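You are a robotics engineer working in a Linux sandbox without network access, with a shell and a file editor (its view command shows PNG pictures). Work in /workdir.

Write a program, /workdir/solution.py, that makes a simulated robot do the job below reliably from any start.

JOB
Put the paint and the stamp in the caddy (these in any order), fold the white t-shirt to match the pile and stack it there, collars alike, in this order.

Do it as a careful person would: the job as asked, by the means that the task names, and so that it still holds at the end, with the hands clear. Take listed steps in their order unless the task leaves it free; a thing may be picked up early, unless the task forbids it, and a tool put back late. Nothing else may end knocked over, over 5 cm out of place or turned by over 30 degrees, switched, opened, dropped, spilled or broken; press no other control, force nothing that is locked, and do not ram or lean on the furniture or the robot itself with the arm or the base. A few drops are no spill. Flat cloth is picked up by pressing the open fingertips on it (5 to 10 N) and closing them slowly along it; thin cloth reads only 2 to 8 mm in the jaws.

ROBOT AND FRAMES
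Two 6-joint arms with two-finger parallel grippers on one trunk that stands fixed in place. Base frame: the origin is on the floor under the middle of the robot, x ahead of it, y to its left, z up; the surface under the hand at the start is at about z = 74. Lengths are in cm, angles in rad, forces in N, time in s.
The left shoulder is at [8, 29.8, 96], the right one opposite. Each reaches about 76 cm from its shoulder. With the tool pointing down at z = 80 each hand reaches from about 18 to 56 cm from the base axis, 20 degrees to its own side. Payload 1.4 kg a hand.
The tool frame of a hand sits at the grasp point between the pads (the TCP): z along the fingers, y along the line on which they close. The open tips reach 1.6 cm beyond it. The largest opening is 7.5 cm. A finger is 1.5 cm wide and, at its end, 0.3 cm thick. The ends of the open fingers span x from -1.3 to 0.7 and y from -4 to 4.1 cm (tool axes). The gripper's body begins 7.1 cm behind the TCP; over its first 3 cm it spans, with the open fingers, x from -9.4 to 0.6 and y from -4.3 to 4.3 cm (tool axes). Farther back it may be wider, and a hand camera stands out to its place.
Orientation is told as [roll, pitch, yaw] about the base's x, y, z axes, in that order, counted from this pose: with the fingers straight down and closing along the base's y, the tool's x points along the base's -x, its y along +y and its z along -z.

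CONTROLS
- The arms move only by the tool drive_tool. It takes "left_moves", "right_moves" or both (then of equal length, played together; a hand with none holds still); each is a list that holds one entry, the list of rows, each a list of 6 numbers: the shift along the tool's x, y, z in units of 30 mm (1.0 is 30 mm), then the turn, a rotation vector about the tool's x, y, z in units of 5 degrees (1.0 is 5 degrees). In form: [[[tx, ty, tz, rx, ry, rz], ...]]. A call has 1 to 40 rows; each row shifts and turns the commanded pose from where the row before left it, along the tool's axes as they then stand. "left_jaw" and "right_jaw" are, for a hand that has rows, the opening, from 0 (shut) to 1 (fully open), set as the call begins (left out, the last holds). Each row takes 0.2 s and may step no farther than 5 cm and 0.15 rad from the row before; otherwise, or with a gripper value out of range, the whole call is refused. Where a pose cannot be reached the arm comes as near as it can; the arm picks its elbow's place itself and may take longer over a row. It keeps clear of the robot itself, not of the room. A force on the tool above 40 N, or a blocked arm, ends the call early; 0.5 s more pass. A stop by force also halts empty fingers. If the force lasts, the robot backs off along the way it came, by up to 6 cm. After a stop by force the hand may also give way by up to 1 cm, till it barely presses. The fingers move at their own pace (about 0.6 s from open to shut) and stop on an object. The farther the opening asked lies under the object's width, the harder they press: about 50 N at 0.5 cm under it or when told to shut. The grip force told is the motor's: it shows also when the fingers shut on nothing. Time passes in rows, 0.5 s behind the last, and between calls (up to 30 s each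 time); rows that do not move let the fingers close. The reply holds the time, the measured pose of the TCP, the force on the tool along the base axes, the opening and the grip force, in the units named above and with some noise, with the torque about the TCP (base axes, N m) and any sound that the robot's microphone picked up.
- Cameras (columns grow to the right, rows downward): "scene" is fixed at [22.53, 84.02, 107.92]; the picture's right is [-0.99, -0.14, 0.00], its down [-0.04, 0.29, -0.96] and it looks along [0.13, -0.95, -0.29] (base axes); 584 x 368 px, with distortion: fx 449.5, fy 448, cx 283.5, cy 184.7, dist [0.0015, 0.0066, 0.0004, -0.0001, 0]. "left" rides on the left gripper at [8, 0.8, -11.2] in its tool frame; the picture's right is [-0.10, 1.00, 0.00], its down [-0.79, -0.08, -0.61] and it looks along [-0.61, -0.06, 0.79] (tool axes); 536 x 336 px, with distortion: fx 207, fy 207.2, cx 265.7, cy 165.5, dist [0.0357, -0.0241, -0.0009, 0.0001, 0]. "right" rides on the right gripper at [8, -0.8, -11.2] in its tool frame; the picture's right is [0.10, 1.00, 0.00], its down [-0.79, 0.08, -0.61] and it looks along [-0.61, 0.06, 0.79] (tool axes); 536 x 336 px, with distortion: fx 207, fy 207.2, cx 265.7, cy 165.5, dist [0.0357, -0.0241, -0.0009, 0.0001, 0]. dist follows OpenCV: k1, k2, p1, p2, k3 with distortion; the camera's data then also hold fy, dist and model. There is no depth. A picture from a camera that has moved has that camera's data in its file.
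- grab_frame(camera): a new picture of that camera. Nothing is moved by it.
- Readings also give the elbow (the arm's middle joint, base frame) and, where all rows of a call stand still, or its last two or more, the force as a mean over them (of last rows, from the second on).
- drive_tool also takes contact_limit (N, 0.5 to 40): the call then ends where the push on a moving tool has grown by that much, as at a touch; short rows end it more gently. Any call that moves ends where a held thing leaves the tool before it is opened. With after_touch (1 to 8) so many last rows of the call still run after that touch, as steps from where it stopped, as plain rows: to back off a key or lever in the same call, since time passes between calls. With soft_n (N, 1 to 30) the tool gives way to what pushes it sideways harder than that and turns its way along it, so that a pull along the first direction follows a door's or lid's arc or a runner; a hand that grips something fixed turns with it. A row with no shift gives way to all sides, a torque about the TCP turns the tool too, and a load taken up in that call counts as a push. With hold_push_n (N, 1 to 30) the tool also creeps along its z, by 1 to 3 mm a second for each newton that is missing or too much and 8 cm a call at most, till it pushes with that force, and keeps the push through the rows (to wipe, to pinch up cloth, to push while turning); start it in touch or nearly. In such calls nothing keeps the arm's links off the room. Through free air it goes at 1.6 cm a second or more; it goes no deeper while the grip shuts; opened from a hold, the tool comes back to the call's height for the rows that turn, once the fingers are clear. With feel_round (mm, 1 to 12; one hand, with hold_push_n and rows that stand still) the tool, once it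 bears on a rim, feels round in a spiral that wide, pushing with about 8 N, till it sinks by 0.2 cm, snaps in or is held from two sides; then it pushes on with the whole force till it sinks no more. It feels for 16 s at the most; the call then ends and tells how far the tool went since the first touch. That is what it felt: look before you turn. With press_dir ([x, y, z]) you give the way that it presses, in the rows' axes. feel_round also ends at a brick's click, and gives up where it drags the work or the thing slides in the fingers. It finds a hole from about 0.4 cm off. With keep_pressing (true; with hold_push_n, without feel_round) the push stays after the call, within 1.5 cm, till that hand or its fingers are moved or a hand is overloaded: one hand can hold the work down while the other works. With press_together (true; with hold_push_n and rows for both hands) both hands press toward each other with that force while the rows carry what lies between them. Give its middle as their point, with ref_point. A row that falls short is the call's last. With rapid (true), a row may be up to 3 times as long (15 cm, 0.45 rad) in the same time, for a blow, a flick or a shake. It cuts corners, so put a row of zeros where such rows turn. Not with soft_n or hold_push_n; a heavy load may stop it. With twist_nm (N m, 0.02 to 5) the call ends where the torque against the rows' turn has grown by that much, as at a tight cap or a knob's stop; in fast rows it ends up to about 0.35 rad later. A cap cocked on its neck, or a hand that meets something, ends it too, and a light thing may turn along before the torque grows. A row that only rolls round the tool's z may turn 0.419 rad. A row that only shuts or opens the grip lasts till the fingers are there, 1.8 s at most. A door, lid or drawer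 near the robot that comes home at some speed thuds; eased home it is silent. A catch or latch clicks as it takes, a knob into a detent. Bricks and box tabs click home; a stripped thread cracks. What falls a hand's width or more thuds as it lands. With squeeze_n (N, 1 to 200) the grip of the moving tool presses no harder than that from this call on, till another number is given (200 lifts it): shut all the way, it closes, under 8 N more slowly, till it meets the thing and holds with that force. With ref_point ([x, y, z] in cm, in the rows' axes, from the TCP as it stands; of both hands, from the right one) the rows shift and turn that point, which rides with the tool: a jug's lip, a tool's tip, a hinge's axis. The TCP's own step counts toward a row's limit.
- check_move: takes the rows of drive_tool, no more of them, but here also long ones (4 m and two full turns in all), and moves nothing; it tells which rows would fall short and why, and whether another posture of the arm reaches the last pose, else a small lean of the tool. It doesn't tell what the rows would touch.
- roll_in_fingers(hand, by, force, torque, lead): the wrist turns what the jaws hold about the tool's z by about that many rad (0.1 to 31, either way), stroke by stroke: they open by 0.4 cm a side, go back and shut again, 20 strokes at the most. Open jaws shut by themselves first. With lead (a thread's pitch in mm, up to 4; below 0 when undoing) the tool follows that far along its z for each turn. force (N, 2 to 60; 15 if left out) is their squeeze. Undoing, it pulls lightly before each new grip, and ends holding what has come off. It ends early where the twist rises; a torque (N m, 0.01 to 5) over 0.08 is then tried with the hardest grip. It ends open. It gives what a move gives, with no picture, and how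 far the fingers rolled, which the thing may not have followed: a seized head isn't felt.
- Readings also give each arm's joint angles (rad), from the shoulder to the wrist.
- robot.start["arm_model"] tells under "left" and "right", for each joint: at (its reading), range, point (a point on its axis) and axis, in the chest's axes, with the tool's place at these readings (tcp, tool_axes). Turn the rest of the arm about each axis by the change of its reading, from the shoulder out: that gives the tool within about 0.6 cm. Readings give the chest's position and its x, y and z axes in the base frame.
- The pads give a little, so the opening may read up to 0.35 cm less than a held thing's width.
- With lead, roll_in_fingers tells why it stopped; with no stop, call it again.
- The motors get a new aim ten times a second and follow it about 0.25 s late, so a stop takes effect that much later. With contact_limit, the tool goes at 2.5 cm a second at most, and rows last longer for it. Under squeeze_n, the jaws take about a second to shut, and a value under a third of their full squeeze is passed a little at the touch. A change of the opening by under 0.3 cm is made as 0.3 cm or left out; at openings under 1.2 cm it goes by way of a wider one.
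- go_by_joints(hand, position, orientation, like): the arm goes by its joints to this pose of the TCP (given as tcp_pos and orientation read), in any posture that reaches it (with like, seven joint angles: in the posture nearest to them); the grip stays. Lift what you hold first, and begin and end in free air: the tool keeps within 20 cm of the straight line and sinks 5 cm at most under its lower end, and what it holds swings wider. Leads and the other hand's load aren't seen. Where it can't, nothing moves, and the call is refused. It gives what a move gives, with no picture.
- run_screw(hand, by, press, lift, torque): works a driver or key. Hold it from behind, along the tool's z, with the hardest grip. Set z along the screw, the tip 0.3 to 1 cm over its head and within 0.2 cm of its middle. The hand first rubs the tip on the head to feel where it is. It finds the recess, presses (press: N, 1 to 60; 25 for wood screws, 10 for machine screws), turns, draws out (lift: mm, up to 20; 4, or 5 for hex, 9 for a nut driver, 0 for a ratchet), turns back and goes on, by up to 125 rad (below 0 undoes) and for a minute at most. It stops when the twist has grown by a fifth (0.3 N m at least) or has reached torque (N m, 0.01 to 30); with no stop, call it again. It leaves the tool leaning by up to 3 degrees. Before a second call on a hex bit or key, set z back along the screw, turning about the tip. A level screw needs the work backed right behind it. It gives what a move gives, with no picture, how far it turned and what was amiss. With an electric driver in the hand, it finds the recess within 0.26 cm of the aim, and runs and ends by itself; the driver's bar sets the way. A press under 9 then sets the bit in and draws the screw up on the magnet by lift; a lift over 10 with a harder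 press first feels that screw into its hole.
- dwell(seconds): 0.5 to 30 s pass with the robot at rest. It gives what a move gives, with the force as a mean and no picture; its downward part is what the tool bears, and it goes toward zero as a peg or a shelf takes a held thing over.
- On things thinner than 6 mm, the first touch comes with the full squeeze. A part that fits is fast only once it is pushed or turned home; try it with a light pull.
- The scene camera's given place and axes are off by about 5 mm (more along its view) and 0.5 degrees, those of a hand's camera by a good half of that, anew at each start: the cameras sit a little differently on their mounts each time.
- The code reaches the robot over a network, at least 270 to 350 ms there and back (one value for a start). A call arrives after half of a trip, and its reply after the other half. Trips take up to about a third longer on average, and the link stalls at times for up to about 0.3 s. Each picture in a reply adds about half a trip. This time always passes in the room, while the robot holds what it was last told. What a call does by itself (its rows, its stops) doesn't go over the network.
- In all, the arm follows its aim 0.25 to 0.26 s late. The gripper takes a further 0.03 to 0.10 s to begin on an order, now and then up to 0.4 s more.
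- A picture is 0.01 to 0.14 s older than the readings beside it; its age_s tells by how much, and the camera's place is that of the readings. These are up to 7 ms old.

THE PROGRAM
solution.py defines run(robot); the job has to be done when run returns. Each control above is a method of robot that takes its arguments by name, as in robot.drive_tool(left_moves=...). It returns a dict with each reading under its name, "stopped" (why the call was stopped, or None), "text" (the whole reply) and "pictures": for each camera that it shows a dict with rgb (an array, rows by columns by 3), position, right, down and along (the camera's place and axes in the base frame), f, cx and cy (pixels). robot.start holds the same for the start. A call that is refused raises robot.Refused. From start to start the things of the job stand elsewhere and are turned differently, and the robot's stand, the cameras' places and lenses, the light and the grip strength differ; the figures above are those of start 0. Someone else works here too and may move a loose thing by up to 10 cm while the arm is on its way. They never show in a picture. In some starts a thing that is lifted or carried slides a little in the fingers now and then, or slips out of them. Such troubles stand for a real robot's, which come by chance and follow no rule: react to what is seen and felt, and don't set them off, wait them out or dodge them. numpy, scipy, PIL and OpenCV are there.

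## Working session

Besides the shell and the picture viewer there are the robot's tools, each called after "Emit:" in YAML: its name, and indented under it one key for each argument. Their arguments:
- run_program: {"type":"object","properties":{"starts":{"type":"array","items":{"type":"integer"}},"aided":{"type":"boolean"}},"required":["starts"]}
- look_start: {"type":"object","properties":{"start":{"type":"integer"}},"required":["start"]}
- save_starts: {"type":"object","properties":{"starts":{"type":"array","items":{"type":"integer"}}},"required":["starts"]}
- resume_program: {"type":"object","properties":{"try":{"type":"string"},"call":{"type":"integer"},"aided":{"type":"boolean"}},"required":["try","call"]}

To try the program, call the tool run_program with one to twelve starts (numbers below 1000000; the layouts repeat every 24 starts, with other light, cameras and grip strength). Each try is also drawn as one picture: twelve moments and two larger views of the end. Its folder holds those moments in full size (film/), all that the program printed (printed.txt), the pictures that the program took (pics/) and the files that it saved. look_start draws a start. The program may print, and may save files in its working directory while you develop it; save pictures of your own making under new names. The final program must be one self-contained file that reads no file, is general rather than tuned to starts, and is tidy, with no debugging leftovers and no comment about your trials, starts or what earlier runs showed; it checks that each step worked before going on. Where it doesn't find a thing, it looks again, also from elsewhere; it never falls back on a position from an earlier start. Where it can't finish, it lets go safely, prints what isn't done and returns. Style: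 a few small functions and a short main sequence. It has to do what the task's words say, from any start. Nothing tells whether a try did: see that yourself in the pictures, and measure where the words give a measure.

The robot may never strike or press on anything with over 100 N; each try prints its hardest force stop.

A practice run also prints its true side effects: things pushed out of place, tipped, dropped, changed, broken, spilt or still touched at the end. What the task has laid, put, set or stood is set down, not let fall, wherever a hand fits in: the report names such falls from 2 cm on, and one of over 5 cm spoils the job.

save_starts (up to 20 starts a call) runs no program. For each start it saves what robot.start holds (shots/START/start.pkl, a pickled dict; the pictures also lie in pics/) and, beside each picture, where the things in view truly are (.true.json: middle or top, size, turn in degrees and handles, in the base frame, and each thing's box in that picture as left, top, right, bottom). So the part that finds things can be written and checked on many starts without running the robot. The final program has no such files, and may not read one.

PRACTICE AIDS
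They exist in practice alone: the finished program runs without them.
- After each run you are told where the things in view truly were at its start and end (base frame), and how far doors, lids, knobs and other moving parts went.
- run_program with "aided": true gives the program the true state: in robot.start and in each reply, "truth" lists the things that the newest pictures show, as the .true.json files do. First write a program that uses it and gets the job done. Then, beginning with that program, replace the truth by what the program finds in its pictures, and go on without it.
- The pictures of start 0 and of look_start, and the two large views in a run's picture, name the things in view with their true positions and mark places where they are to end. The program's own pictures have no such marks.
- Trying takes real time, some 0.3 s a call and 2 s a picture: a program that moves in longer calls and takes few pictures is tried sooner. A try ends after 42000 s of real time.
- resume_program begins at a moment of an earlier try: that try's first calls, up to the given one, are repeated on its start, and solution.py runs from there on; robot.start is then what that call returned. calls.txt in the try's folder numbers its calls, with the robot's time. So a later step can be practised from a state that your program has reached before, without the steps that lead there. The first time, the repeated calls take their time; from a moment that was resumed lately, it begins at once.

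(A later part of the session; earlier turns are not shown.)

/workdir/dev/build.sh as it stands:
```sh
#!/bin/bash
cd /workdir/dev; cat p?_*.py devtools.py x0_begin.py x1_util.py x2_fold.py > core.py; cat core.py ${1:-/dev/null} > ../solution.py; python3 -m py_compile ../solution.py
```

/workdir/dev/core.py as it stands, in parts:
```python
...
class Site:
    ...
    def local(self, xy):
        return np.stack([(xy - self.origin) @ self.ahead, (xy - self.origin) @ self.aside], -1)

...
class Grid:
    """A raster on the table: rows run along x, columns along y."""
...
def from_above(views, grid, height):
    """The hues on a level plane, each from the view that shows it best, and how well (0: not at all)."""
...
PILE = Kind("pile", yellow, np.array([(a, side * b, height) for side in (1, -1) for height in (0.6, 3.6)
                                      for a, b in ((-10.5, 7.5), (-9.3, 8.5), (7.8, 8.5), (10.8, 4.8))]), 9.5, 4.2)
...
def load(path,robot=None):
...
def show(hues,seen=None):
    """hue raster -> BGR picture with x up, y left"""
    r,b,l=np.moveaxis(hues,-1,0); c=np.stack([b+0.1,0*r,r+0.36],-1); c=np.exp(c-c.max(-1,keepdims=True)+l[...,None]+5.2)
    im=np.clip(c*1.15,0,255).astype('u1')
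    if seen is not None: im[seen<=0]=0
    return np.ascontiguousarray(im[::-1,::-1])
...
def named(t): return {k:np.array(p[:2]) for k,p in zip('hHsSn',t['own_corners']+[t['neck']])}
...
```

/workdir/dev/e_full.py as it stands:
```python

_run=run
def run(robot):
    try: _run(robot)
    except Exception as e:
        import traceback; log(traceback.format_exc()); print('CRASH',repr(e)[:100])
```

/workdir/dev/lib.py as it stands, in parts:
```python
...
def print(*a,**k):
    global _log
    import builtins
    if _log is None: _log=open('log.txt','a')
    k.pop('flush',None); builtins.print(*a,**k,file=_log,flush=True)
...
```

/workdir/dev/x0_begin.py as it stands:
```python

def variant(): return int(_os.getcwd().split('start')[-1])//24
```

```bash
cd /workdir/dev; cat p3_rig.py p1_geom.py
```

```text
# ---------------------------------------------------------------- moving

# Balls (x, y, z, radius) that cover the parts of an arm, each in the axes of its part.
LINKS = [np.linspace([0, 0, 6, 5.2], [0, 0, 28, 5.2], 5),
         np.vstack([np.linspace([-7.5, 0, 2.5, 4.6], [0.8, 0, 24, 4.0], 7)]
                   + [np.linspace([-4.8, y, 1.2, 2.7], [-2.1, y / 4, 11.3, 2.7], 4) for y in (-8, 8)]),
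         np.array([(0, -1.1, 1, 4), (0, 1.1, 1, 4), (-6.3, 0, 5, 3.4), (-6.7, 0, 7.8, 3.4)])]
PALM = np.array([(-4.4, 0, z, 3.1) for z in (-19.6, -15.5, -11.5)] + [(8.4, 0, -12, 1.8), (4, 0, -12.5, 1.3)]
                + [(x, y, -6.9, 1.5) for x in (-8.2, -1.6) for y in (-5.1, -1.7, 1.7, 5.1)])
FINGER = np.array([(-0.2, 0.3, 1.2, 0.9), (-1.8, 0.4, -1.2, 1.3), (-4.5, 0.8, -3.3, 1.3), (-7.8, 1.2, -5.2, 1.2),
                   (-0.4, 1.4, -4.6, 1.4)])


def arm_balls(hand, pose, opening):
    """The balls of an arm at a pose: those of its links, of its palm, and last those of its fingers."""
    q = joints(hand, *pose)[0]
    finger = FINGER + [0, opening / 2, 0, 0]
    frames = [turn(UP * q[0]) @ turn([0, angle, 0]) for angle in (q[1], q[1] + q[2], q[1:4].sum() + KINK)] + [pose[1]]
    parts = LINKS + [np.vstack([PALM, finger, finger * [1, -1, 1, 1]])]
    return np.vstack([np.column_stack([origin + balls[:, :3] @ axes.T, balls[:, 3]])
                      for origin, axes, balls in zip([*chain(hand, q)[0][:3], pose[0]], frames, parts)])


class Rig:
    """The robot, steered by world poses: pairs of a TCP and the tool's axes."""

    def __init__(self, robot):
        self.robot, self.now = robot, robot.start
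        self.error = {h: np.zeros(len(ERROR_SIZE)) for h in HANDS}
        self.cast = {h: np.zeros(2) for h in HANDS}
        self.aim = {h: self.read(h) for h in HANDS}
        self.table, self.things, self.obstacles = None, {}, {}
        self.heap, self.shirt, self.cuffs = None, None, None
        self.mounts = {h: View(self, h, robot.start["pictures"][h]).mount[0] for h in HANDS}

    def note(self, thing):
        self.things[thing.kind], self.obstacles[thing.kind.name] = thing, thing.posts()
        return thing

    @contextmanager
    def ignoring(self, *names):
        """Leave some obstacles out of account for a while."""
        hidden = {name: self.obstacles.pop(name) for name in names if name in self.obstacles}
        try:
            yield
        finally:
            self.obstacles = hidden | self.obstacles

    @contextmanager
    def minding(self, cloth, height):
        """Count places that the shirt covers as an obstacle for a while."""
        self.obstacles["shirt"] = np.array([(*xy, 1.5, height) for xy in cloth])
        try:
            yield
        finally:
            del self.obstacles["shirt"]

    def read(self, hand):
        R = Rotation.from_euler("xyz", self.now[hand + "_orientation"]).as_matrix() @ DOWN
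        return np.array(self.now[hand + "_tcp_pos"], float), R

    def pose(self, hand):
        return corrected(hand, self.read(hand), self.error[hand])

    def opening(self, hand):
        return self.now[hand + "_opening"]

    def as_read(self, hand, pose):
        p, R = pose
        for _ in range(3):
            q, Q = corrected(hand, (p, R), self.error[hand])
            p, R = p + pose[0] - q, pose[1] @ Q.T @ R
        return p, R

    def stance(self, hand, pose, opening):
        """The arm's balls at a pose, and its room: above zero where it's clear of its shelf, the table and the things."""
        p, R = corrected(hand, pose, self.error[hand])
        read = 2 * pose[0] - p, pose[1] @ R.T @ pose[1]
        room, balls = joints(hand, *read)[1], arm_balls(hand, read, opening)
        lower = balls[len(LINKS[0]):]
        gaps = np.linalg.norm(np.maximum(np.abs(lower[:, :3]) - [16.6, 43.7, 87], 0), axis=1)
        xy, height = (lower[:, :2] + pose[0][:2] - read[0][:2]), lower[:, 2] + pose[0][2] - read[0][2] - TABLE
        gaps = np.minimum(gaps, np.where((lower[:, :3] - read[0]) @ read[1][:, 2] < -4, height - 0.5, np.inf))
        for posts in self.obstacles.values():
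            aside = np.maximum(cdist(xy, posts[:, :2]) - posts[:, 2], 0)
            gaps = np.minimum(gaps, np.hypot(aside, np.maximum(height[:, None] - posts[:, 3], 0)).min(1) - 0.5)
        return min(room, (gaps - lower[:, 3] - 0.5).min() / 10), balls

    def room(self, hand, pose, opening=4.5):
        return self.stance(hand, pose, opening)[0]

    def look(self, hand):
        """A picture, taken again if the arm had not yet come to rest."""
        for _ in range(3):
            view = View(self, hand, self.robot.grab_frame(camera=hand)["pictures"][hand])
            if np.linalg.norm(view.mount[0] - self.mounts[hand]) < 0.3:
                break
            self.now = self.robot.dwell(seconds=0.5)
        return view

    def drive(self, paths, jaws=None, pressing=False, **options):
        """Play lists of read poses, one row for each; tell whether they ran to their end."""
        count = max(map(len, paths.values()))
        options.update({h + "_jaw": float(np.clip(width / 7.5, 0, 1)) for h, width in (jaws or {}).items()})
        for first in range(0, count, 40):
            for hand, path in paths.items():
                rows = []
                for k in range(first, min(first + 40, count)):
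                    (p, R), (q, Q) = self.aim[hand], path[min(k, len(path) - 1)]
                    spin = Rotation.from_matrix(R.T @ Q).as_rotvec(degrees=True)
                    rows.append(np.r_[R.T @ (q - p) / 3, spin / 5].tolist())
                    self.aim[hand] = q, Q
                options[hand + "_moves"] = [rows]
            self.now = self.robot.drive_tool(**options)
            whole = not self.now["stopped"] and "out of reach" not in self.now["text"]
            for hand in paths:
                if not whole or "hold_push_n" in options:
                    self.aim[hand] = self.read(hand)
                elif not pressing:
                    self.aim[hand] = between(self.aim[hand], self.read(hand), 0.4)
            if not whole:
                return False
        return True

    def move(self, goals, step=3.0, swing=0.12, hold=0, **options):
        """Take hands in step through their lists of world poses, along straight lines."""
        legs = {h: [self.aim[h]] + [self.as_read(h, pose) for pose in poses] for h, poses in goals.items()}
        paths = {h: [] for h in goals}
        for k in range(min(map(len, legs.values())) - 1):
            rows = max(rows_for(leg[k], leg[k + 1], step, swing) for leg in legs.values())
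            for hand, leg in legs.items():
                paths[hand] += [between(leg[k], leg[k + 1], (i + 1) / rows) for i in range(rows)]
        return self.drive({h: path + path[-1:] * hold for h, path in paths.items()}, **options)

    def raised(self, hand, pose, z):
        """A pose straight above another, leaning outward as far as the arm needs for it."""
        p = np.array([*pose[0][:2], z])
        axis = np.r_[-perp(way(azimuth(hand, p))), 0]
        poses = {lean: (p, turn(axis * lean) @ pose[1]) for lean in np.arange(0, 0.9, 0.05)}
        return poses[max(poses, key=lambda lean: min(joints(hand, *self.as_read(hand, poses[lean]))[1], 0.09) - 0.05 * lean)]

    def way_to(self, hand, goal):
        """Rows that take a hand to a pose by its joints, over whatever stands on the table."""
        ends = self.pose(hand), goal
        far = np.linalg.norm((ends[0][0] - goal[0])[:2]) > 3
        stops = [self.raised(hand, end, TABLE + 13) for end in ends if far and end[0][2] < TABLE + 12.5] + [goal]
        stops = [self.aim[hand]] + [self.as_read(hand, stop) for stop in stops]
        return sum((by_joints(hand, a, b) for a, b in zip(stops, stops[1:])), [])

    def travel(self, goals, **options):
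        """Take empty hands to world poses; one that can't go on draws back toward its own side and tries again."""
        for _ in range(3):
            paths = {h: self.way_to(h, goal) for h, goal in goals.items()}
            if len(paths) == 2:
                in_turn = [{h: paths[h], other(h): [self.aim[other(h)]] * len(paths[h]) + paths[other(h)]} for h in HANDS]
                paths = min([paths] + in_turn, key=crowding)
            self.drive(paths, **options)
            stuck = {h: self.aim[h] for h in goals if f"{h} hand out of reach" in self.now["text"]}
            if not stuck:
                return
            self.drive({h: [(p + 4 * unit(BASE[h] + [36, 0, -4] - p), R)] for h, (p, R) in stuck.items()})

    def settle(self, goals, within=0.25):
        """Make up for what friction holds the hands back by."""
        for _ in range(2):
            off = {h: [goal] for h, goal in goals.items() if np.linalg.norm(self.pose(h)[0] - goal[0]) > within}
            if not off:
                return
            self.aim.update({h: self.read(h) for h in off})
            self.move(off)

    def grip(self, jaws, rows=3, **options):
        return self.drive({h: [self.aim[h]] * rows for h in jaws}, jaws, pressing=True, **options)


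def gaps_between(left, right):
    """The gap between the two arms, for each set of balls of the left one and each of the right."""
    left, right = np.array(left), np.array(right)
    spans = cdist(left[..., :3].reshape(-1, 3), right[..., :3].reshape(-1, 3)).reshape(left.shape[:2] + right.shape[:2])
    return (spans - left[0, :, 3, None, None] - right[0, :, 3]).min((1, 3))


def apart(poses, opening=7.5):
    return gaps_between(*[[arm_balls(h, poses[h], opening)] for h in HANDS])[0, 0]


def crowding(paths):
    """By how much, summed over the rows of two paths, the arms come nearer to each other than is comfortable."""
    return sum(max(0, 7 - apart({h: path[min(k, len(path) - 1)] for h, path in paths.items()})) ** 2
               for k in range(max(map(len, paths.values()))))


def choose(rig, options, opening):
    """From each hand's list of (cost, pose): the poses that are best together, and the least room they leave."""
    rooms, costs, balls, poses = [], [], [], []
    for hand in sorted(options):
        found = [(*rig.stance(hand, pose, opening), cost, pose) for cost, pose in options[hand]]
        found = sorted(found, key=lambda o: o[2] - min(o[0], 0.1))[:50]
        for column, values in zip((rooms, balls, costs, poses), zip(*found)):
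            column.append(values)
    rooms, costs = list(np.meshgrid(*rooms, indexing="ij")), np.meshgrid(*costs, indexing="ij")
    if len(options) == 2:
        rooms.append((gaps_between(*balls) - 1) / 35)
    worth = np.minimum(rooms, 0.1).sum(0) + 3 * np.minimum(rooms, 0.02).sum(0) - np.sum(costs, 0)
    best = np.unravel_index(np.argmax(worth), worth.shape)
    return {h: found[k] for h, found, k in zip(sorted(options), poses, best)}, np.min(rooms, 0)[best]


def between(a, b, share):
    spin = Rotation.from_matrix(a[1].T @ b[1]).as_rotvec()
    return a[0] + share * (b[0] - a[0]), a[1] @ turn(share * spin)


def rows_for(a, b, step, swing):
    angle = Rotation.from_matrix(a[1].T @ b[1]).magnitude()
    return max(1, int(np.ceil(max(np.linalg.norm(b[0] - a[0]) / step, angle / swing))))


def by_joints(hand, a, b):
    """Rows from one pose to another along which the joints turn evenly."""
    qa, qb = joints(hand, *a)[0], joints(hand, *b)[0]
    if rows_for(a, b, 20, 0.5) == 1:
        rows = rows_for(a, b, 4, 0.14)
        return [between(a, b, (i + 1) / rows) for i in range(rows)]
    for rows in range(rows_for(a, b, 4.5, 0.14), 100):
        path = [a] + [(p[-1], R) for p, R in (chain(hand, q) for q in np.linspace(qa, qb, rows + 1)[1:-1])] + [b]
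        path = [(np.array([*p[:2], max(p[2], min(a[0][2], b[0][2]))]), R) for p, R in path]
        counts = [rows_for(s, t, 4.8, 0.145) for s, t in zip(path, path[1:])]
        if max(counts[1:-1], default=1) == 1:
            break
    return [between(s, t, (i + 1) / count) for s, t, count in zip(path, path[1:], counts) for i in range(count)]


def outlook(hand, swing, radius, height, yaw=0.0, tilt=0.0):
    """A pose given round an arm's base, in degrees that count toward the robot's middle."""
    swing, yaw = np.radians([swing, swing + yaw]) * (1 if hand == "right" else -1)
    return at(BASE[hand][:2] + radius * way(swing), height), attitude(yaw, np.radians(tilt), swing)


def vantage(rig, hand, xy, distance=32.0, twist=0.0):
    """The pose from which a hand's camera looks most steeply down on a place, or None."""
    bearing = azimuth(hand, xy)
    for tilt in np.arange(-0.3, 1.0, 0.08):
        for share in (1.0, 0.85):
            R = attitude(bearing + twist, tilt, bearing)
            p = at(xy, 0) - R @ (distance * share * np.array([-0.29, 0, 0.96]) + [8, 0, -11.2])
            if p[2] > TABLE + 12.5 and rig.room(hand, (p, R), 7.5) > 0.09:
                return p, R
    return None


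def nearer(xy):
    return "left" if xy[1] > 0 else "right"


def parked(hand):
    return outlook(hand, -35, 24, 26)
"""Put the paint and the stamp in the caddy, then fold the white t-shirt and stack it on the pile.

Lengths are in cm.  "World" poses lie in a frame that is calibrated on the grain of the table;
"read" poses are those that the robot reports and is steered by.
"""
from contextlib import contextmanager, suppress
from itertools import permutations, product

import cv2
import numpy as np
from scipy import ndimage
from scipy.optimize import least_squares, minimize
from scipy.spatial import cKDTree
from scipy.spatial.distance import cdist
from scipy.spatial.transform import Rotation

HANDS = ("left", "right")
TABLE = 74.0
UP = np.array([0.0, 0.0, 1.0])


class Failed(Exception):
    """A step that could not be done."""


class Missed(Exception):
    """A go at something that went wrong and may be repeated."""


# ---------------------------------------------------------------- geometry and the arms

BASE = {"left": np.array([6.0, 30.0, 96.0]), "right": np.array([6.0, -30.0, 96.0])}
UPPER, FORE, WRIST, KINK = 26.4, 25.22, 7.39, 0.2403
TOOL = np.array([4.39, 0.0, 16.65])
DOWN = np.diag([-1.0, 1.0, -1.0])
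TIP = 1.6


def other(hand):
    return HANDS[hand == "left"]


def unit(v):
    return np.asarray(v, float) / (np.linalg.norm(v) + 1e-12)


def way(angle):
    return np.array([np.cos(angle), np.sin(angle)])


def heading(v):
    return float(np.arctan2(v[1], v[0]))


def perp(v):
    return np.array([-v[1], v[0]])


def wrap(angle):
    return (angle + np.pi) % (2 * np.pi) - np.pi


def at(xy, height):
    return np.array([xy[0], xy[1], TABLE + height])


def turn(vector):
    return cv2.Rodrigues(np.asarray(vector, float))[0]


class Site:
    """A frame on the table, or an array of them."""

    def __init__(self, origin, angle):
        self.origin, self.angle = np.asarray(origin, float), angle
        self.ahead = np.stack([np.cos(angle), np.sin(angle)], -1)
        self.aside = self.ahead[..., ::-1] * [-1, 1]

    def __call__(self, ahead, aside):
        return self.origin + ahead * self.ahead + aside * self.aside

    def __getitem__(self, index):
        return Site(self.origin[index], self.angle[index])

    def local(self, xy):
        return np.stack([(xy - self.origin) @ self.ahead, (xy - self.origin) @ self.aside], -1)

    def ends(self, ahead, half):
        """Places for both hands on a line across it: the left one `half` to the side, the right one opposite."""
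        return {"left": self(ahead, half), "right": self(ahead, -half)}


def azimuth(hand, p):
    p = np.asarray(p)
    return np.arctan2(p[..., 1] - BASE[hand][1], p[..., 0] - BASE[hand][0])


def attitude(yaw, tilt=0.0, toward=None):
    """Tool axes: fingers down and turned by yaw, their tips swung by tilt toward a heading."""
    axis = -perp(way(yaw if toward is None else toward))
    return turn(np.r_[axis, 0] * tilt) @ turn(UP * yaw) @ DOWN


def joints(hand, p, R):
    """The joint angles of a pose, and how far inside their ranges they lie."""
    w = p - R @ TOOL - BASE[hand]
    swing = heading(w)
    M = turn(-UP * swing) @ R
    side, pitch = np.arcsin(np.clip(M[1, 2], -1, 1)), np.arctan2(M[0, 2], -M[2, 2])
    r, h = np.hypot(w[0], w[1]) - 2 - WRIST * np.sin(pitch), w[2] + WRIST * np.cos(pitch)
    span = np.hypot(r, h)
    bend = np.arccos(np.clip((span ** 2 - UPPER ** 2 - FORE ** 2) / (2 * UPPER * FORE), -1, 1))
    lift = np.arctan2(r, h) - np.arctan2(FORE * np.sin(bend), UPPER + FORE * np.cos(bend))
    nod = np.pi - pitch - lift - bend - KINK
    roll = heading(np.array([-np.cos(pitch), 0, -np.sin(pitch)]) @ M)
    room = min((UPPER + FORE - span) / 12, lift + 1.536, 2.059 - lift, 2.6 - bend,
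               1.536 - abs(nod), 1.536 - abs(side), 2.059 - abs(roll))
    return np.array([swing, lift, bend, nod, side, roll]), room


def chain(hand, q):
    """Shoulder, elbow, wrist, hand and TCP of an arm, and the tool's axes."""
    swing, lift, bend, nod, side, roll = q
    pitch = np.pi - nod - lift - bend - KINK
    steps = [(2, np.pi / 2), (UPPER, lift), (FORE, lift + bend), (WRIST, np.pi - pitch)]
    Z = turn(UP * swing)
    points = BASE[hand] + np.cumsum([[n * np.sin(a), 0, n * np.cos(a)] for n, a in steps], 0) @ Z.T
    R = Z @ turn([0, -pitch, 0]) @ turn([side, 0, 0]) @ turn([0, 0, roll]) @ DOWN
    return np.vstack([points, points[-1] + R @ TOOL]), R


# Expected sizes of an arm's errors: joint offsets, sag, shift of its base, camera mount.
ERROR_SIZE = np.array([.015, .01, .01, .06, .06, .06] + [.015, .015, .015, .01] + [2.5, 2.5, 1.]
                      + [.005] * 3 + [.25] * 3)


def corrected(hand, pose, error, q=None):
    """Where a read pose truly lies, given the arm's errors."""
    q = joints(hand, *pose)[0] if q is None else q
    fore, pitch = np.sin(q[1] + q[2]), np.sin(q[1] + q[2] + q[3] + KINK)
    sag = error[6:10] * [np.sin(q[1]) + 0.6 * fore, fore, pitch, np.sin(q[5])]
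    (read, read_axes), (true, true_axes) = chain(hand, q), chain(hand, q + error[:6] + np.r_[0, sag, 0])
    return pose[0] + true[-1] - read[-1] + error[10:13], true_axes @ read_axes.T @ pose[1]
```

```bash
cd /workdir/runs; grep -H "PACKET" 037_*/printed.txt | cut -c1-260; echo; grep -H "PACKET" 035_*/printed.txt 036_*/printed.txt | cut -c1-260
```

```text
(no output)
```

```bash
cd /workdir/runs; ls | tail -30; grep -H "PACKET" 037_*/log.txt | cut -c1-230; echo; grep -H "PACKET" 035_*/log.txt 036_*/log.txt | cut -c1-230
```

```text
035_start56
035_start57
035_start58
035_start60
035_start61
035_start65
036_start72
036_start73
036_start75
036_start76
036_start77
036_start79
036_start80
036_start81
036_start84
036_start85
036_start89
036_start94
037_start102
037_start103
037_start106
037_start107
037_start110
037_start111
037_start114
037_start115
037_start116
037_start117
037_start167
037_start98
037_start102/log.txt:PACKET [-8.38 10.83 -9.59  9.98] size [19.21 19.56] out [2.1  0.84 0.42 0.67] print [-0.73  0.22] area 384.75 fill 1.0235755122308448 pile [ 37.51 -17.81] 0.19815412816905464
037_start102/log.txt:PACKET [ -8.81  11.31 -11.11   8.59] size [20.12 19.7 ] out [1.45 0.63 0.18 0.24] print [-1.2  -0.28] area 391.125 fill 0.9871012868550665 pile [ 39.03 -16.09] 0.3916971623769948
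037_start106/log.txt:PACKET [ -9.37  10.54 -10.85   9.66] size [19.92 20.51] out [0.77 0.28 0.08 0.76] print [-2.16 -0.2 ] area 410.25 fill 1.004413790243835 pile [ 37.22 -16.54] 0.01828203393090247
037_start107/log.txt:PACKET [-8.14 11.18 -9.6   9.33] size [19.32 18.93] out [0.18 0.28 0.68 0.01] print [-0.6   0.57] area 363.1875 fill 0.9931967537329209 pile [ 34.61 -17.9 ] -0.18520492601640898
037_start107/log.txt:PACKET [ -8.16  11.13 -11.39   9.1 ] size [19.29 20.5 ] out [0.88 0.2  0.47 0.99] print [-1.07  0.18] area 397.1875 fill 1.0045475790599052 pile [ 34.7  -18.12] -0.3542616170811084
037_start110/log.txt:PACKET [ -9.47   9.72 -11.12  10.14] size [19.19 21.26] out [0.23 0.24 0.1  0.4 ] print [-2.31  0.25] area 396.5625 fill 0.9719580884643324 pile [ 39.13 -16.22] 0.007972180743680835
037_start110/log.txt:PACKET [ -8.26  11.   -10.52   8.99] size [19.26 19.52] out [0.79 0.98 0.94 0.73] print [-0.95 -0.29] area 376.1875 fill 1.000906952293587 pile [ 37.25 -19.11] -0.0048503436508116615
037_start111/log.txt:PACKET [-9.8  10.4  -9.98 10.  ] size [20.19 19.99] out [1.52 0.42 1.16 0.31] print [-2.36  0.4 ] area 412.4375 fill 1.021976751328275 pile [ 41.08 -16.07] 0.3809457961774021
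037_start114/log.txt:PACKET [ -8.67  11.22 -11.38   8.91] size [19.89 20.29] out [0.21 0.03 0.08 0.26] print [-2.42  1.  ] area 388.0 fill 0.9612320995593482 pile [ 52.57 -15.93] 5.930709992948229
037_start114/log.txt:PACKET [-11.65  10.54  -8.42   8.57] size [22.18 16.99] out [1.24 0.4  2.15 0.22] print [-3.36  0.8 ] area 378.375 fill 1.0038368160828157 pile [ 37.34 -13.29] 5.917691652549086
037_start115/log.txt:PACKET [ -8.88  10.71 -11.02  10.28] size [19.59 21.3 ] out [0.74 0.58 0.   0.23] print [-1.38  0.03] area 415.0625 fill 0.9949321035047167 pile [ 39.21 -15.82] 6.531632321975802
037_start116/log.txt:PACKET [ -8.55  10.76 -11.15   8.93] size [19.31 20.08] out [1.24 0.22 0.75 0.08] print [-0.55 -0.7 ] area 382.3125 fill 0.9862531157622465 pile [ 36.11 -17.23] 6.043417509672296
037_start116/log.txt:PACKET [-8.59 11.24 -9.36  9.07] size [19.83 18.43] out [1.04 0.61 0.62 0.36] print [ 0.3  -0.12] area 361.375 fill 0.9885532333968554 pile [ 35.23 -18.44] 6.109142059324284
037_start117/log.txt:PACKET [-9.94  9.61 -9.72  7.85] size [19.55 17.57] out [0.85 0.22 0.02 1.66] print [-2.13 -0.13] area 349.375 fill 1.017202981815875 pile [ 55.55 -31.46] 5.550646879284341
037_start167/log.txt:PACKET [-9.3  10.96 -9.83  9.48] size [20.26 19.3 ] out [0.95 0.04 0.25 0.07] print [-2.39  0.3 ] area 389.0 fill 0.9946661344868597 pile [ 35.51 -17.85] -0.14179666558365542
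037_start98/log.txt:PACKET [ -8.7   11.1  -11.58  10.29] size [19.8  21.88] out [0.94 0.69 0.05 0.01] print [ 0.09 -0.19] area 420.5 fill 0.9706549392705779 pile [ 39.57 -18.39] 0.4090387605956344

035_start48/log.txt:PACKET [-12.48   8.61  -8.28   7.97] size [21.1  16.25] out [1.88 0.78 0.02 0.15] print [-4.56  0.63] area 284.75 fill 0.8305102811536687 pile [ 41.72 -13.04] 0.24319240978367412
035_start52/log.txt:PACKET [-8.57 10.53 -9.2   9.73] size [19.09 18.93] out [0.39 0.31 0.04 0.1 ] print [-1.62 -0.94] area 344.0 fill 0.951815546039802 pile [ 43.4  -12.82] 0.36010533357726293
035_start57/log.txt:PACKET [-11.06  10.22  -9.21   9.84] size [21.29 19.05] out [0.76 0.49 0.02 0.33] print [-2.64 -1.57] area 393.5625 fill 0.9704010865036933 pile [ 37.09 -13.58] 6.0501010902175105
035_start61/log.txt:PACKET [-10.08  10.98  -6.92  10.11] size [21.06 17.03] out [1.79 0.19 0.41 0.36] print [-3.85  0.62] area 350.5625 fill 0.9774598903141697 pile [ 37.44 -14.88] 6.166165436017094
035_start61/log.txt:PACKET [-13.55   9.94  -8.05   9.4 ] size [23.49 17.46] out [0.23 0.07 0.39 0.8 ] print [-2.61 -1.21] area 399.875 fill 0.975025042202311 pile [ 37.28 -14.41] 6.187473570098474
035_start65/log.txt:PACKET [-13.98   9.43  -9.34   9.63] size [23.41 18.97] out [1.49 0.49 0.38 0.07] print [-2.17 -1.63] area 413.875 fill 0.932010136388217 pile [ 41.6  -14.64] 0.4510457037064718
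036_start75/log.txt:PACKET [-12.3   10.97  -9.     8.43] size [23.27 17.43] out [0.69 0.34 0.37 0.07] print [-3.16  0.8 ] area 386.5625 fill 0.9528817810950797 pile [ 37.35 -37.99] 5.268149140314687
```

```bash
cd /workdir/dev; cat t34.py; cat t39.py; cat mo.py; cd ../runs; grep -E "HALVED|PACKET|FILM|TRUTH [hk]|PLAN" 037_start{98,110,116}/log.txt | cut -c1-330
```

```text
from core import *
import glob
T=[]
for f in ['035_start57/k374','035_start61/k360','035_start61/k547','035_start52/k327']:
    rig,views,t=load('/workdir/runs/'+f+'.pkl')
    row=[cv2.resize(v.lens['rgb'][:,:,::-1],None,fx=1.0,fy=1.0) for v in views[:1]]
    d=f.split('/'); n=int(d[1][1:]); s=[g for g in glob.glob('/workdir/runs/'+d[0]+'/s*.png') if abs(int(g.split('/')[-1][1:-4])-n)<3][0]
    im=cv2.imread(s); im=cv2.resize(im[130:298,90:358],None,fx=2,fy=2,interpolation=cv2.INTER_CUBIC)
    T.append(np.vstack([row[0],im]))
cv2.imwrite('v.png',np.hstack(T))
from core import *
import glob,sys
T=[]
for f in sorted(sum([glob.glob('/workdir/runs/'+g+'/h*.pkl') for g in sys.argv[1:]],[])):
    rig,views,t=load(f); sight=Sight(rig,views,rig.shirt,1.0)
    L=[l for l in open(f.rsplit('/',1)[0]+'/log.txt') if l.startswith(('HALVED','TRUTH h'))]
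    k=[i for i,l in enumerate(L) if l.startswith('TRUTH '+f.split('/')[-1][:-4]+' ')][0]; w=L[k-1].replace('[',' ').replace(']',' ').split()
    site=Site([float(w[1]),float(w[2])],float(w[3])); e=sight.emblem(); N=named(t)
    print(f[-16:-4],'print',e is not None and site.local(e),{k:tuple(np.round(site.local(p),1).tolist()) for k,p in N.items() if k in 'hHn'})
    g=Grid((-28,-26),(6,26),0.12); g.xy=site(g.xy[...,:1],g.xy[...,1:]); hues,seen=from_above(views,g,0.8); im=show(hues,seen)
    for k,p in N.items():
        a,b=site.local(p); cv2.putText(im,k,(int(im.shape[1]-(b+26)/.12)-3,int(im.shape[0]-(a+28)/.12)+3),0,.45,(255,0,0))
    cv2.putText(im,f[-14:-4],(3,14),0,.5,(0,0,255)); T.append(im)
T+=[T[0]*0]*(-len(T)%3)
cv2.imwrite('v.png',np.vstack([np.hstack(T[i:i+3]) for i in range(0,len(T),3)]))
import cv2,glob,sys,re,numpy as np
# mo.py cols scale glob... : pictures in call order, cropped round their middle
n=int(sys.argv[1]); s=float(sys.argv[2]); T=[]
for g in sys.argv[3:]:
    for f in sorted(glob.glob('/workdir/runs/'+g),key=lambda f:(f.split('/')[3],int(re.findall(r'\d+',f.split('/')[-1])[0]))):
        im=cv2.imread(f)
        if im.shape[0]==im.shape[1]: im=im[28:-28,28:-28].copy()
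        cv2.putText(im,f.split('start')[1][:-4],(3,14),0,.5,(255,255,255),1); T.append(im)
T+=[0*T[0]]*(-len(T)%n)
cv2.imwrite('/workdir/dev/v.png',cv2.resize(np.vstack([np.hstack(T[i:i+n]) for i in range(0,len(T),n)]),None,fx=s,fy=s,interpolation=cv2.INTER_AREA))
037_start98/log.txt:PLAN side 1 held -1 collar 1 pile [ 40. -18.] crease [32. 18.] 3.316125578789226 [  3.9   1.4   2.9  12.  226. ]
037_start98/log.txt:HALVED [30.94 18.21] 3.334513026417012 depths [22.52 22.85 19.75 20.62] sleeves [20.63 19.96] middle 0.3 print [-9.6  0. ] flaws [ 2.3   1.16  0.2   0.19 -0.23] area 772.0
037_start98/log.txt:TRUTH h251 [[46.3, 36.3, 74.8], [50.4, 6.9, 74.7], [47.7, 3.8, 74.1], [43.8, 38.2, 74.2]] [54.1, 23.3, 74.2] 0.53 77.2 area 772.0 {}
037_start98/log.txt:PLAN side 1 held -1 collar 1 pile [ 40. -18.] crease [32. 18.] 3.316125578789226 [  3.9   1.5   2.9  12.  224. ]
037_start98/log.txt:HALVED [30.74 17.59] 3.335481076663763 depths [21.94 21.8  19.9  19.57] sleeves [21.09 19.75] middle 0.2 print [-8.72 -0.  ] flaws [ 1.42  0.59  0.09  0.09 -0.12] area 768.1875
037_start98/log.txt:TRUTH h302 [[45.4, 36.9, 75.0], [50.2, 7.2, 75.7], [46.3, 2.8, 74.1], [41.6, 37.9, 74.1]] [53.3, 22.1, 74.2] 0.52 76.4 area 768.1875 {}
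037_start98/log.txt:PLAN side 1 held -1 collar 1 pile [ 40. -18.] crease [32. 18.] 3.316125578789226 [  3.9   1.5   2.9  12.  224. ]
037_start98/log.txt:HALVED [31.43 17.73] 3.3119175054716825 depths [22.59 21.88 19.93 19.44] sleeves [21.   20.07] middle -0.1 print [-8.91 -0.  ] flaws [ 1.61  0.99  0.42  0.05 -0.28] area 780.9375
037_start98/log.txt:TRUTH h353 [[45.8, 37.0, 74.8], [49.4, 7.4, 75.3], [48.7, 3.7, 74.1], [43.4, 38.1, 74.1]] [54.1, 21.4, 74.2] 0.53 76.3 area 780.9375 {}
037_start98/log.txt:PLAN side 1 held -1 collar 1 pile [ 40. -18.] crease [32. 18.] 3.316125578789226 [  3.9   1.5   2.9  12.  224. ]
037_start98/log.txt:HALVED [30.56 17.34] 3.330609465005463 depths [21.66 21.94 19.89 20.32] sleeves [21.42 20.02] middle -0.0 print [-8.55 -0.  ] flaws [ 1.25  0.59  0.16  0.03 -0.26] area 780.4375
037_start98/log.txt:TRUTH h427 [[48.1, 35.6, 74.5], [50.0, 6.1, 74.7], [47.8, 3.9, 74.1], [42.2, 38.6, 74.1]] [52.9, 21.5, 74.2] 0.53 76.3 area 780.4375 {}
037_start98/log.txt:FILM ([[53.1, -23.3, 89.8], [51.1, -28.5, 112.7], [48.3, -32.4, 105.5], [46.4, -18.6, 81.8]], [53.5, -24.6, 106.1], 115.9)
037_start98/log.txt:PACKET [ -8.7   11.1  -11.58  10.29] size [19.8  21.88] out [0.94 0.69 0.05 0.01] print [ 0.09 -0.19] area 420.5 fill 0.9706549392705779 pile [ 39.57 -18.39] 0.4090387605956344
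037_start98/log.txt:TRUTH k461 [[48.0, -14.6, 78.3], [49.5, -23.4, 78.4], [41.5, -20.3, 78.9], [45.2, -17.8, 78.3]] [51.7, -14.8, 76.9] 0.32 81.9 area 420.5 {}
037_start98/log.txt:FILM ([[48.0, -14.6, 78.3], [49.5, -23.4, 78.4], [41.5, -20.3, 78.9], [45.2, -17.8, 78.3]], [51.7, -14.8, 76.9], 81.9)
037_start110/log.txt:PLAN side 1 held -1 collar 1 pile [ 40. -16.] crease [30. 20.] 3.316125578789226 [  4.6   1.4   4.8   4.  274. ]
037_start110/log.txt:HALVED [29.63 20.14] 3.323927521611659 depths [21.09 22.02 20.14 22.42] sleeves [19.35 20.67] middle 0.1 print [-6.95  0.  ] flaws [0.35 0.88 0.55 0.07 0.07] area 757.5625
037_start110/log.txt:TRUTH h240 [[49.2, 38.9, 74.2], [51.7, 8.2, 74.4], [45.9, 5.0, 76.6], [35.0, 37.5, 74.6]] [49.3, 24.2, 74.6] 0.51 77.9 area 757.5625 {}
037_start110/log.txt:FILM ([[45.4, -30.5, 89.4], [47.1, -28.6, 106.9], [39.3, -30.0, 102.2], [38.5, -19.9, 81.5]], [47.8, -24.7, 105.2], 114.2)
037_start110/log.txt:PACKET [ -9.47   9.72 -11.12  10.14] size [19.19 21.26] out [0.23 0.24 0.1  0.4 ] print [-2.31  0.25] area 396.5625 fill 0.9719580884643324 pile [ 39.13 -16.22] 0.007972180743680835
037_start110/log.txt:TRUTH k274 [[45.9, -19.5, 78.3], [47.6, -19.1, 78.3], [39.4, -17.4, 80.0], [36.5, -18.4, 78.8]] [49.1, -16.5, 78.9] 0.29 82.6 area 396.5625 {}
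037_start110/log.txt:FILM ([[45.9, -19.5, 78.3], [47.6, -19.1, 78.3], [39.4, -17.4, 80.0], [36.5, -18.4, 78.8]], [49.1, -16.5, 78.9], 82.6)
037_start110/log.txt:PLAN side 1 held -1 collar 1 pile [ 38. -18.] crease [30. 18.] 3.316125578789226 [  4.7   1.1   4.8  12.  212. ]
037_start110/log.txt:HALVED [29.1  18.38] 3.3054299460870142 depths [21.16 21.35 20.31 19.99] sleeves [19.78 20.96] middle 0.7 print [-7.6 -0. ] flaws [ 0.3   0.22  0.11  0.42 -0.14] area 755.4375
037_start110/log.txt:TRUTH h455 [[45.4, 36.2, 75.1], [49.2, 8.3, 74.1], [46.5, 1.4, 74.3], [39.2, 36.5, 74.7]] [50.2, 21.5, 74.6] 0.5 77.8 area 755.4375 {}
037_start110/log.txt:FILM ([[43.7, -31.3, 90.5], [44.7, -31.3, 109.6], [39.1, -35.1, 102.4], [35.8, -24.2, 83.5]], [46.4, -27.9, 106.2], 114.2)
037_start110/log.txt:PACKET [ -8.26  11.   -10.52   8.99] size [19.26 19.52] out [0.79 0.98 0.94 0.73] print [-0.95 -0.29] area 376.1875 fill 1.000906952293587 pile [ 37.25 -19.11] -0.0048503436508116615
037_start110/log.txt:TRUTH k487 [[43.4, -20.4, 78.3], [47.5, -25.8, 78.6], [41.0, -21.2, 79.4], [35.0, -22.5, 78.3]] [48.8, -20.6, 78.7] 0.28 82.6 area 376.1875 {}
037_start110/log.txt:FILM ([[43.4, -20.4, 78.3], [47.5, -25.8, 78.6], [41.0, -21.2, 79.4], [35.0, -22.5, 78.3]], [48.8, -20.6, 78.7], 82.6)
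037_start116/log.txt:PLAN side 1 held -1 collar 1 pile [ 38. -16.] crease [30. 18.] 3.316125578789226 [  3.1   1.1   4.2   2.  167. ]
037_start116/log.txt:HALVED [29.05 18.1 ] 3.2915253454505637 depths [21.27 21.27 21.4  19.83] sleeves [21.27 20.77] middle 0.2 print [-7.96  0.  ] flaws [ 0.66  0.25  0.    0.1  -0.64] area 774.3125
037_start116/log.txt:TRUTH h221 [[46.3, 36.8, 74.3], [52.7, 6.9, 75.2], [44.4, 2.3, 74.1], [40.7, 38.5, 74.4]] [50.8, 21.1, 74.4] 0.52 76.4 area 774.3125 {}
037_start116/log.txt:FILM ([[42.2, -29.9, 89.9], [41.4, -33.0, 107.9], [31.3, -32.7, 100.1], [38.4, -21.8, 82.5]], [43.2, -29.2, 107.3], 113.7)
037_start116/log.txt:PACKET [ -8.55  10.76 -11.15   8.93] size [19.31 20.08] out [1.24 0.22 0.75 0.08] print [-0.55 -0.7 ] area 382.3125 fill 0.9862531157622465 pile [ 36.11 -17.23] 6.043417509672296
037_start116/log.txt:TRUTH k255 [[43.0, -20.5, 78.3], [44.9, -24.6, 78.3], [36.1, -16.7, 78.9], [37.7, -20.2, 78.4]] [47.3, -20.5, 78.3] 0.27 83.9 area 382.3125 {}
037_start116/log.txt:FILM ([[43.0, -20.5, 78.3], [44.9, -24.6, 78.3], [36.1, -16.7, 78.9], [37.7, -20.2, 78.4]], [47.3, -20.5, 78.3], 83.9)
037_start116/log.txt:PLAN side 1 held -1 collar 1 pile [ 36. -18.] crease [32. 16.] 3.316125578789226 [  3.7   0.9   6.1   2.  140. ]
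037_start116/log.txt:HALVED [30.78 17.84] 3.3006282711105737 depths [22.01 22.05 20.69 21.45] sleeves [20.01 21.57] middle 2.0 print [-6.64 -0.  ] flaws [ 0.66  0.65  0.02  1.21 -0.26] area 748.3125
037_start116/log.txt:TRUTH h408 [[51.6, 33.2, 74.2], [51.9, 3.2, 74.4], [46.5, -0.5, 74.1], [39.2, 38.5, 74.5]] [51.7, 19.2, 75.3] 0.51 78.5 area 748.3125 {}
037_start116/log.txt:PLAN side 1 held -1 collar 1 pile [ 36. -18.] crease [32. 16.] 3.316125578789226 [  3.7   0.9   6.1   2.  139. ]
037_start116/log.txt:HALVED [31.21 15.95] 3.2918597619233663 depths [21.59 22.37 20.31 19.87] sleeves [23.65 21.99] middle 0.7 print [-8.42  0.  ] flaws [ 1.12  0.86  0.46  0.42 -1.25] area 798.75
037_start116/log.txt:TRUTH h458 [[49.1, 34.5, 74.2], [52.7, 2.4, 74.7], [48.7, -1.9, 74.7], [39.0, 40.9, 74.8]] [53.5, 19.9, 74.2] 0.54 76.6 area 798.75 {}
037_start116/log.txt:FILM ([[40.7, -30.4, 89.0], [41.4, -32.9, 106.6], [35.5, -33.7, 100.1], [34.7, -22.9, 81.7]], [43.3, -30.4, 105.3], 113.7)
037_start116/log.txt:PACKET [-8.59 11.24 -9.36  9.07] size [19.83 18.43] out [1.04 0.61 0.62 0.36] print [ 0.3  -0.12] area 361.375 fill 0.9885532333968554 pile [ 35.23 -18.44] 6.109142059324284
037_start116/log.txt:TRUTH k492 [[43.4, -19.2, 78.3], [43.9, -23.4, 78.3], [38.2, -19.5, 80.1], [34.1, -22.7, 78.3]] [47.3, -20.5, 77.2] 0.27 83.3 area 361.375 {}
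037_start116/log.txt:FILM ([[43.4, -19.2, 78.3], [43.9, -23.4, 78.3], [38.2, -19.5, 80.1], [34.1, -22.7, 78.3]], [47.3, -20.5, 77.2], 83.3)
```

```bash
cd /workdir/dev; ./build.sh e_full.py; cat > t44.py <<'E'
from core import *
import glob,sys
T=[]
for f in sys.argv[1:]:
    rig,views,t=load('/workdir/runs/'+f+'.pkl')
    pile=rig.things[PILE].site
    g=Grid((-17,-15),(17,15),0.1); g.xy=pile(g.xy[...,:1],g.xy[...,1:]); hues,seen=from_above(views,g,PILE.height+2); im=show(hues,seen)
    def px(p): a,b=pile.local(np.array(p[:2])); return int(im.shape[1]-(b+15)/.1),int(im.shape[0]-(a+17)/.1)
    cv2.polylines(im,[np.array([px(pile(a,b)) for a,b in((11.3,9.3),(11.3,-9.3),(-11.3,-9.3),(-11.3,9.3))])],True,(0,0,255))
    for k,p in named(t).items(): cv2.putText(im,k,np.array(px(p))+[-3,3],0,.45,(255,0,0))
    cv2.putText(im,f[-9:],(3,14),0,.5,(0,0,255))
    d=f.split('/'); n=int(d[1][1:]); S=sorted([g for g in glob.glob('/workdir/runs/'+d[0]+'/s*.png') if -9<int(g.split('/')[-1][1:-4])-n<3],key=lambda g:int(g.split('/')[-1][1:-4]))
    w=im.shape[1]
    raw=views[0].lens['rgb'][:,:,::-1]; raw=cv2.resize(raw[20:320,118:418],(w,w))
    sc=[cv2.resize(cv2.imread(s)[y:y+h,150:300],(w,2*h),interpolation=cv2.INTER_CUBIC) for s,y,h in zip(S[-2:],(40,160),(170,80))]
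    T.append(np.vstack([im,raw]+sc))
H=max(len(t) for t in T); T=[np.pad(t,((0,H-len(t)),(0,0),(0,0))) for t in T]
cv2.imwrite('v.png',np.hstack(T))
E
python3 t44.py 037_start98/k461 037_start110/k487 037_start116/k255 037_start116/k492 037_start110/k274; ls ../runs/037_start98/*.png
```

```text
../runs/037_start98/film.png
../runs/037_start98/h251.png
../runs/037_start98/h302.png
../runs/037_start98/h353.png
../runs/037_start98/h427.png
../runs/037_start98/k461.png
../runs/037_start98/o108.png
../runs/037_start98/o184.png
../runs/037_start98/o207.png
../runs/037_start98/o233.png
../runs/037_start98/o259.png
../runs/037_start98/o284.png
../runs/037_start98/o310.png
../runs/037_start98/o335.png
../runs/037_start98/o361.png
../runs/037_start98/o386.png
../runs/037_start98/o409.png
../runs/037_start98/o507.png
../runs/037_start98/o559.png
../runs/037_start98/o581.png
../runs/037_start98/o600.png
../runs/037_start98/o622.png
../runs/037_start98/o644.png
../runs/037_start98/o668.png
../runs/037_start98/s448.png
../runs/037_start98/s461.png
```

View /workdir/dev/v.png

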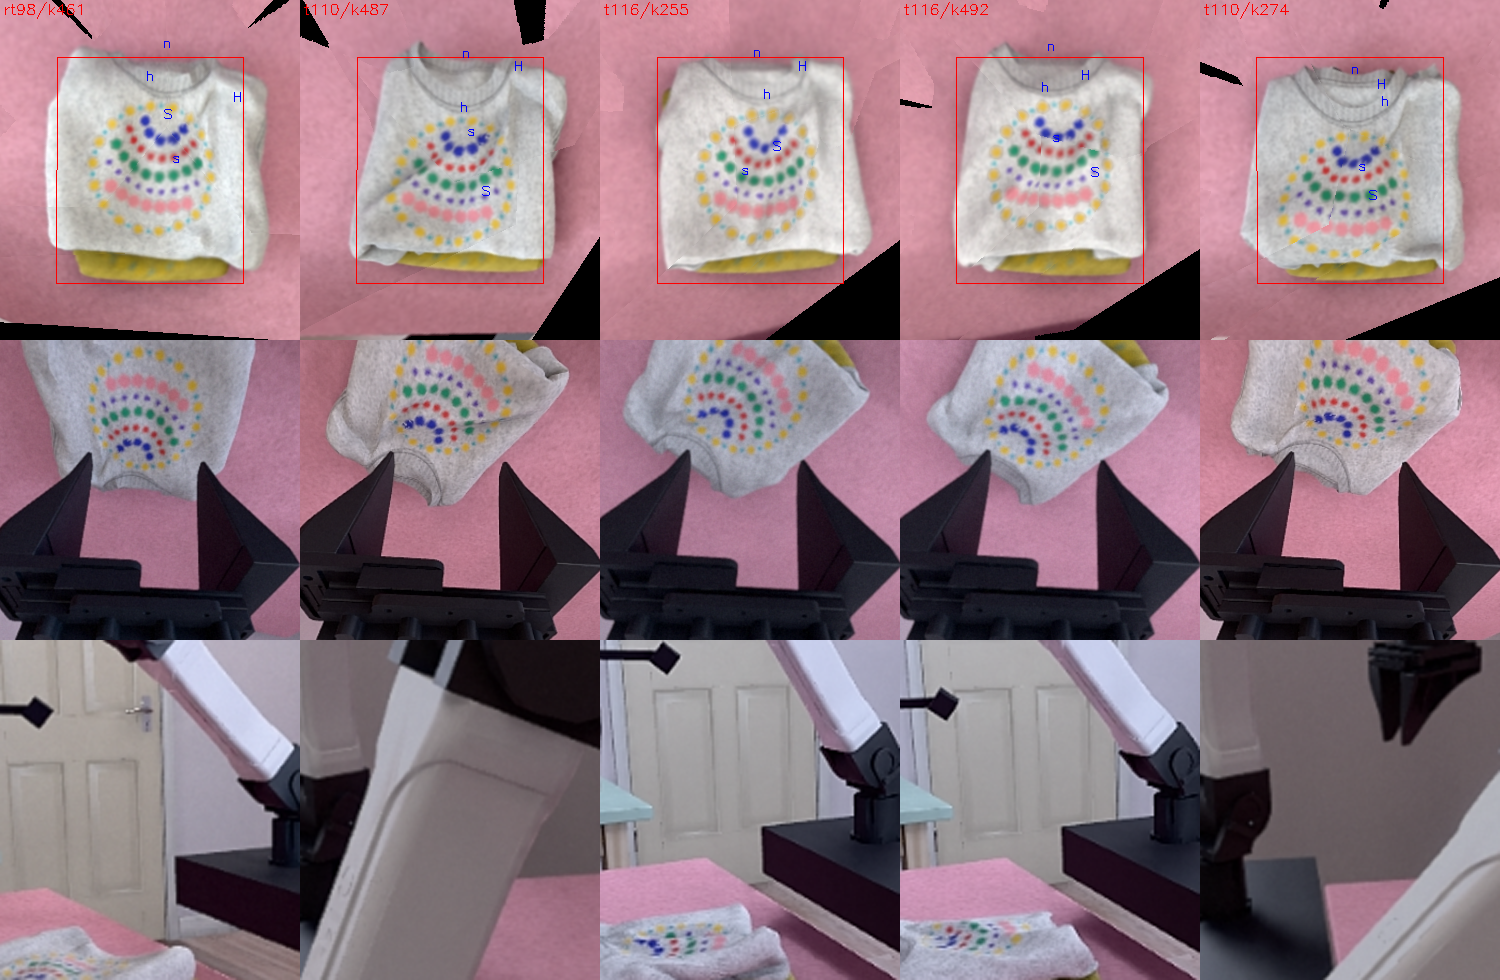

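```bash
cd /workdir/dev; cat > t45.py <<'E'
from core import *
import glob,sys
for f in sorted(sum([glob.glob('/workdir/runs/'+g+'/k*.pkl') for g in sys.argv[1:]],[])):
    rig,views,t=load(f); pile=rig.things[PILE].site
    c=np.array(t['corners'])[:,:2]; l=pile.local(c)
    print(f[-17:-4],'corners',l.ravel(),'sides',np.linalg.norm(c-np.roll(c,1,0),axis=1),'neck',pile.local(np.array(t['neck'][:2])),t['neck'][2],'centre',pile.local(np.array(t['centre'][:2])))
print(t)
E
python3 t45.py '037*' '036*' '035*'; cat ../runs/037_start111/printed.txt | tail -20; ls ../runs/037_start111 | grep -v png | grep -v pkl
```

```text
_start48/k356 corners [-14.59   1.91  -9.39  -7.41  10.14  -7.21   8.29   7.36] sides [23.53 10.68 19.52 14.69] neck [ 9.28 -3.6 ] 78.3 centre [-3.43 -0.03]
_start52/k327 corners [-7.36  9.96 -8.29 -8.4  10.6  -7.6  12.77  5.26] sides [20.68 18.37 18.91 13.04] neck [ 9.88 -1.02] 79.3 centre [-0.39  0.38]
_start57/k374 corners [ -9.35  -8.62  10.67  -8.08   8.99   8.07 -10.76   9.86] sides [18.53 20.02 16.24 19.83] neck [10.59 -2.55] 78.6 centre [-1.87  0.56]
_start61/k360 corners [ -6.89  -7.67  12.36  -6.12  11.63   7.79 -10.84   8.78] sides [16.92 19.31 13.93 22.49] neck [8.71 0.1 ] 79.1 centre [-1.73  1.49]
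_start61/k547 corners [-11.37  -6.91  11.91  -6.68   9.31   7.83 -12.04  11.51] sides [18.43 23.29 14.75 21.66] neck [10.78 -2.27] 78.3 centre [-4.29  2.01]
_start65/k350 corners [-11.19   9.24 -11.52  -6.82   7.84 -10.19  11.91   4.39] sides [23.6  16.06 19.66 15.14] neck [10.41 -0.77] 78.3 centre [-3.71  1.29]
_start75/k352 corners [ -8.14  -8.19   8.67  -9.56  10.67   8.26 -12.93   7.03] sides [15.96 16.86 17.94 23.63] neck [10.65  3.1 ] 78.3 centre [-1.51 -0.18]
start102/k305 corners [ -4.98  10.8  -10.02  -8.18   9.83  -9.92  12.96   8.22] sides [18.13 19.64 19.92 18.41] neck [11.7  -3.16] 78.2 centre [ 1.21 -0.03]
start102/k528 corners [ -7.1    7.79  -9.49 -10.59   6.8  -12.01  11.03   7.66] sides [18.12 18.53 16.35 20.12] neck [11.8 -1.2] 79.3 centre [ 0.12 -1.46]
start106/k393 corners [ -9.63  10.51  -8.52 -11.11  10.38 -11.35  10.54   8.35] sides [20.28 21.65 18.9  19.7 ] neck [11.18 -0.17] 79.5 centre [ 0.07 -0.56]
start107/k300 corners [ -7.4   -8.92   9.25 -10.38  11.39   8.64  -7.43   8.07] sides [16.99 16.72 19.14 18.82] neck [11.95 -0.31] 78.2 centre [1.38 0.16]
start107/k638 corners [ -7.87 -11.31  10.85 -10.89  11.44   7.99  -7.75  10.59] sides [21.9  18.72 18.89 19.37] neck [12.03 -0.53] 78.7 centre [ 0.78 -0.96]
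start110/k274 corners [ -9.47   8.1   -9.22 -11.21  11.2   -8.57   9.54   8.44] sides [19.01 19.3  20.59 17.1 ] neck [ 9.97 -0.36] 78.9 centre [-1.14 -0.77]
start110/k487 corners [ -8.61 -10.03  10.   -11.94  11.92   6.27  -8.8    9.27] sides [19.3  18.71 18.31 20.93] neck [11.55 -1.43] 78.7 centre [ 0.65 -1.09]
start111/k288 corners [-10.8    9.57  -8.63  -8.97   9.82 -10.76  11.93   7.14] sides [22.86 18.66 18.54 18.02] neck [10.98  1.81] 78.6 centre [ 0.08 -0.39]
start114/k331 corners [-8.06 -9.86 12.49 -9.55 13.69  6.88 -7.    8.11] sides [18.   20.56 16.47 20.73] neck [10.39  0.23] 80.6 centre [ 1.38 -1.06]
start114/k565 corners [ -8.37  -6.21   8.63 -10.63  11.43   7.79 -11.91   8.07] sides [14.71 17.57 18.63 23.34] neck [10.53  2.31] 78.4 centre [-0.87  0.2 ]
start115/k496 corners [ -8.68  10.17  -8.58 -10.18   9.44 -10.73  11.13   8.96] sides [19.85 20.35 18.03 19.76] neck [11.66 -0.77] 78.1 centre [ 0.5  -0.42]
start116/k255 corners [ -7.5  -11.48  11.41  -9.23  11.47   7.36  -8.95   7.93] sides [19.46 19.04 16.59 20.43] neck [11.65 -0.52] 78.3 centre [ 0.78 -0.71]
start116/k492 corners [ -8.23  -8.81  10.18 -10.15  12.78   6.86  -8.3    8.94] sides [17.76 18.46 17.2  21.18] neck [12.25  0.07] 77.2 centre [ 1.1  -0.07]
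start117/k330 corners [ -7.85   8.5  -10.48  -9.21   8.9   -9.53   7.63   9.24] sides [15.49 17.9  19.39 18.8 ] neck [9.99 0.33] 79.1 centre [-0.61 -0.6 ]
start167/k375 corners [-8.45 -9.54 11.03 -8.68 11.44  7.54 -9.69  9.07] sides [18.65 19.49 16.23 21.18] neck [10.89  0.79] 79.8 centre [ 0.1  -0.04]
_start98/k461 corners [ -6.85   9.5   -9.55 -10.8    9.01 -11.98  13.04   7.86] sides [19.95 20.48 18.6  20.24] neck [12.56 -1.53] 76.9 centre [ 1.6  -0.92]
{'name': 'white t-shirt', 'centre': [41.4, -18.6, 79.3], 'corners': [[29.5, -12.4, 80.1], [35.1, -32.1, 78.2], [52.6, -25.8, 79.4], [48.4, -6.0, 78.6]], 'top_z': 81.9, 'own_corners': [[48.0, -14.6, 78.3], [49.5, -23.4, 78.4], [41.5, -20.3, 78.9], [45.2, -17.8, 78.3]], 'lies_open': 0.32, 'neck': [51.7, -14.8, 76.9]}
calls.txt
film
log.txt
pics
printed.txt
solution.py
v
```

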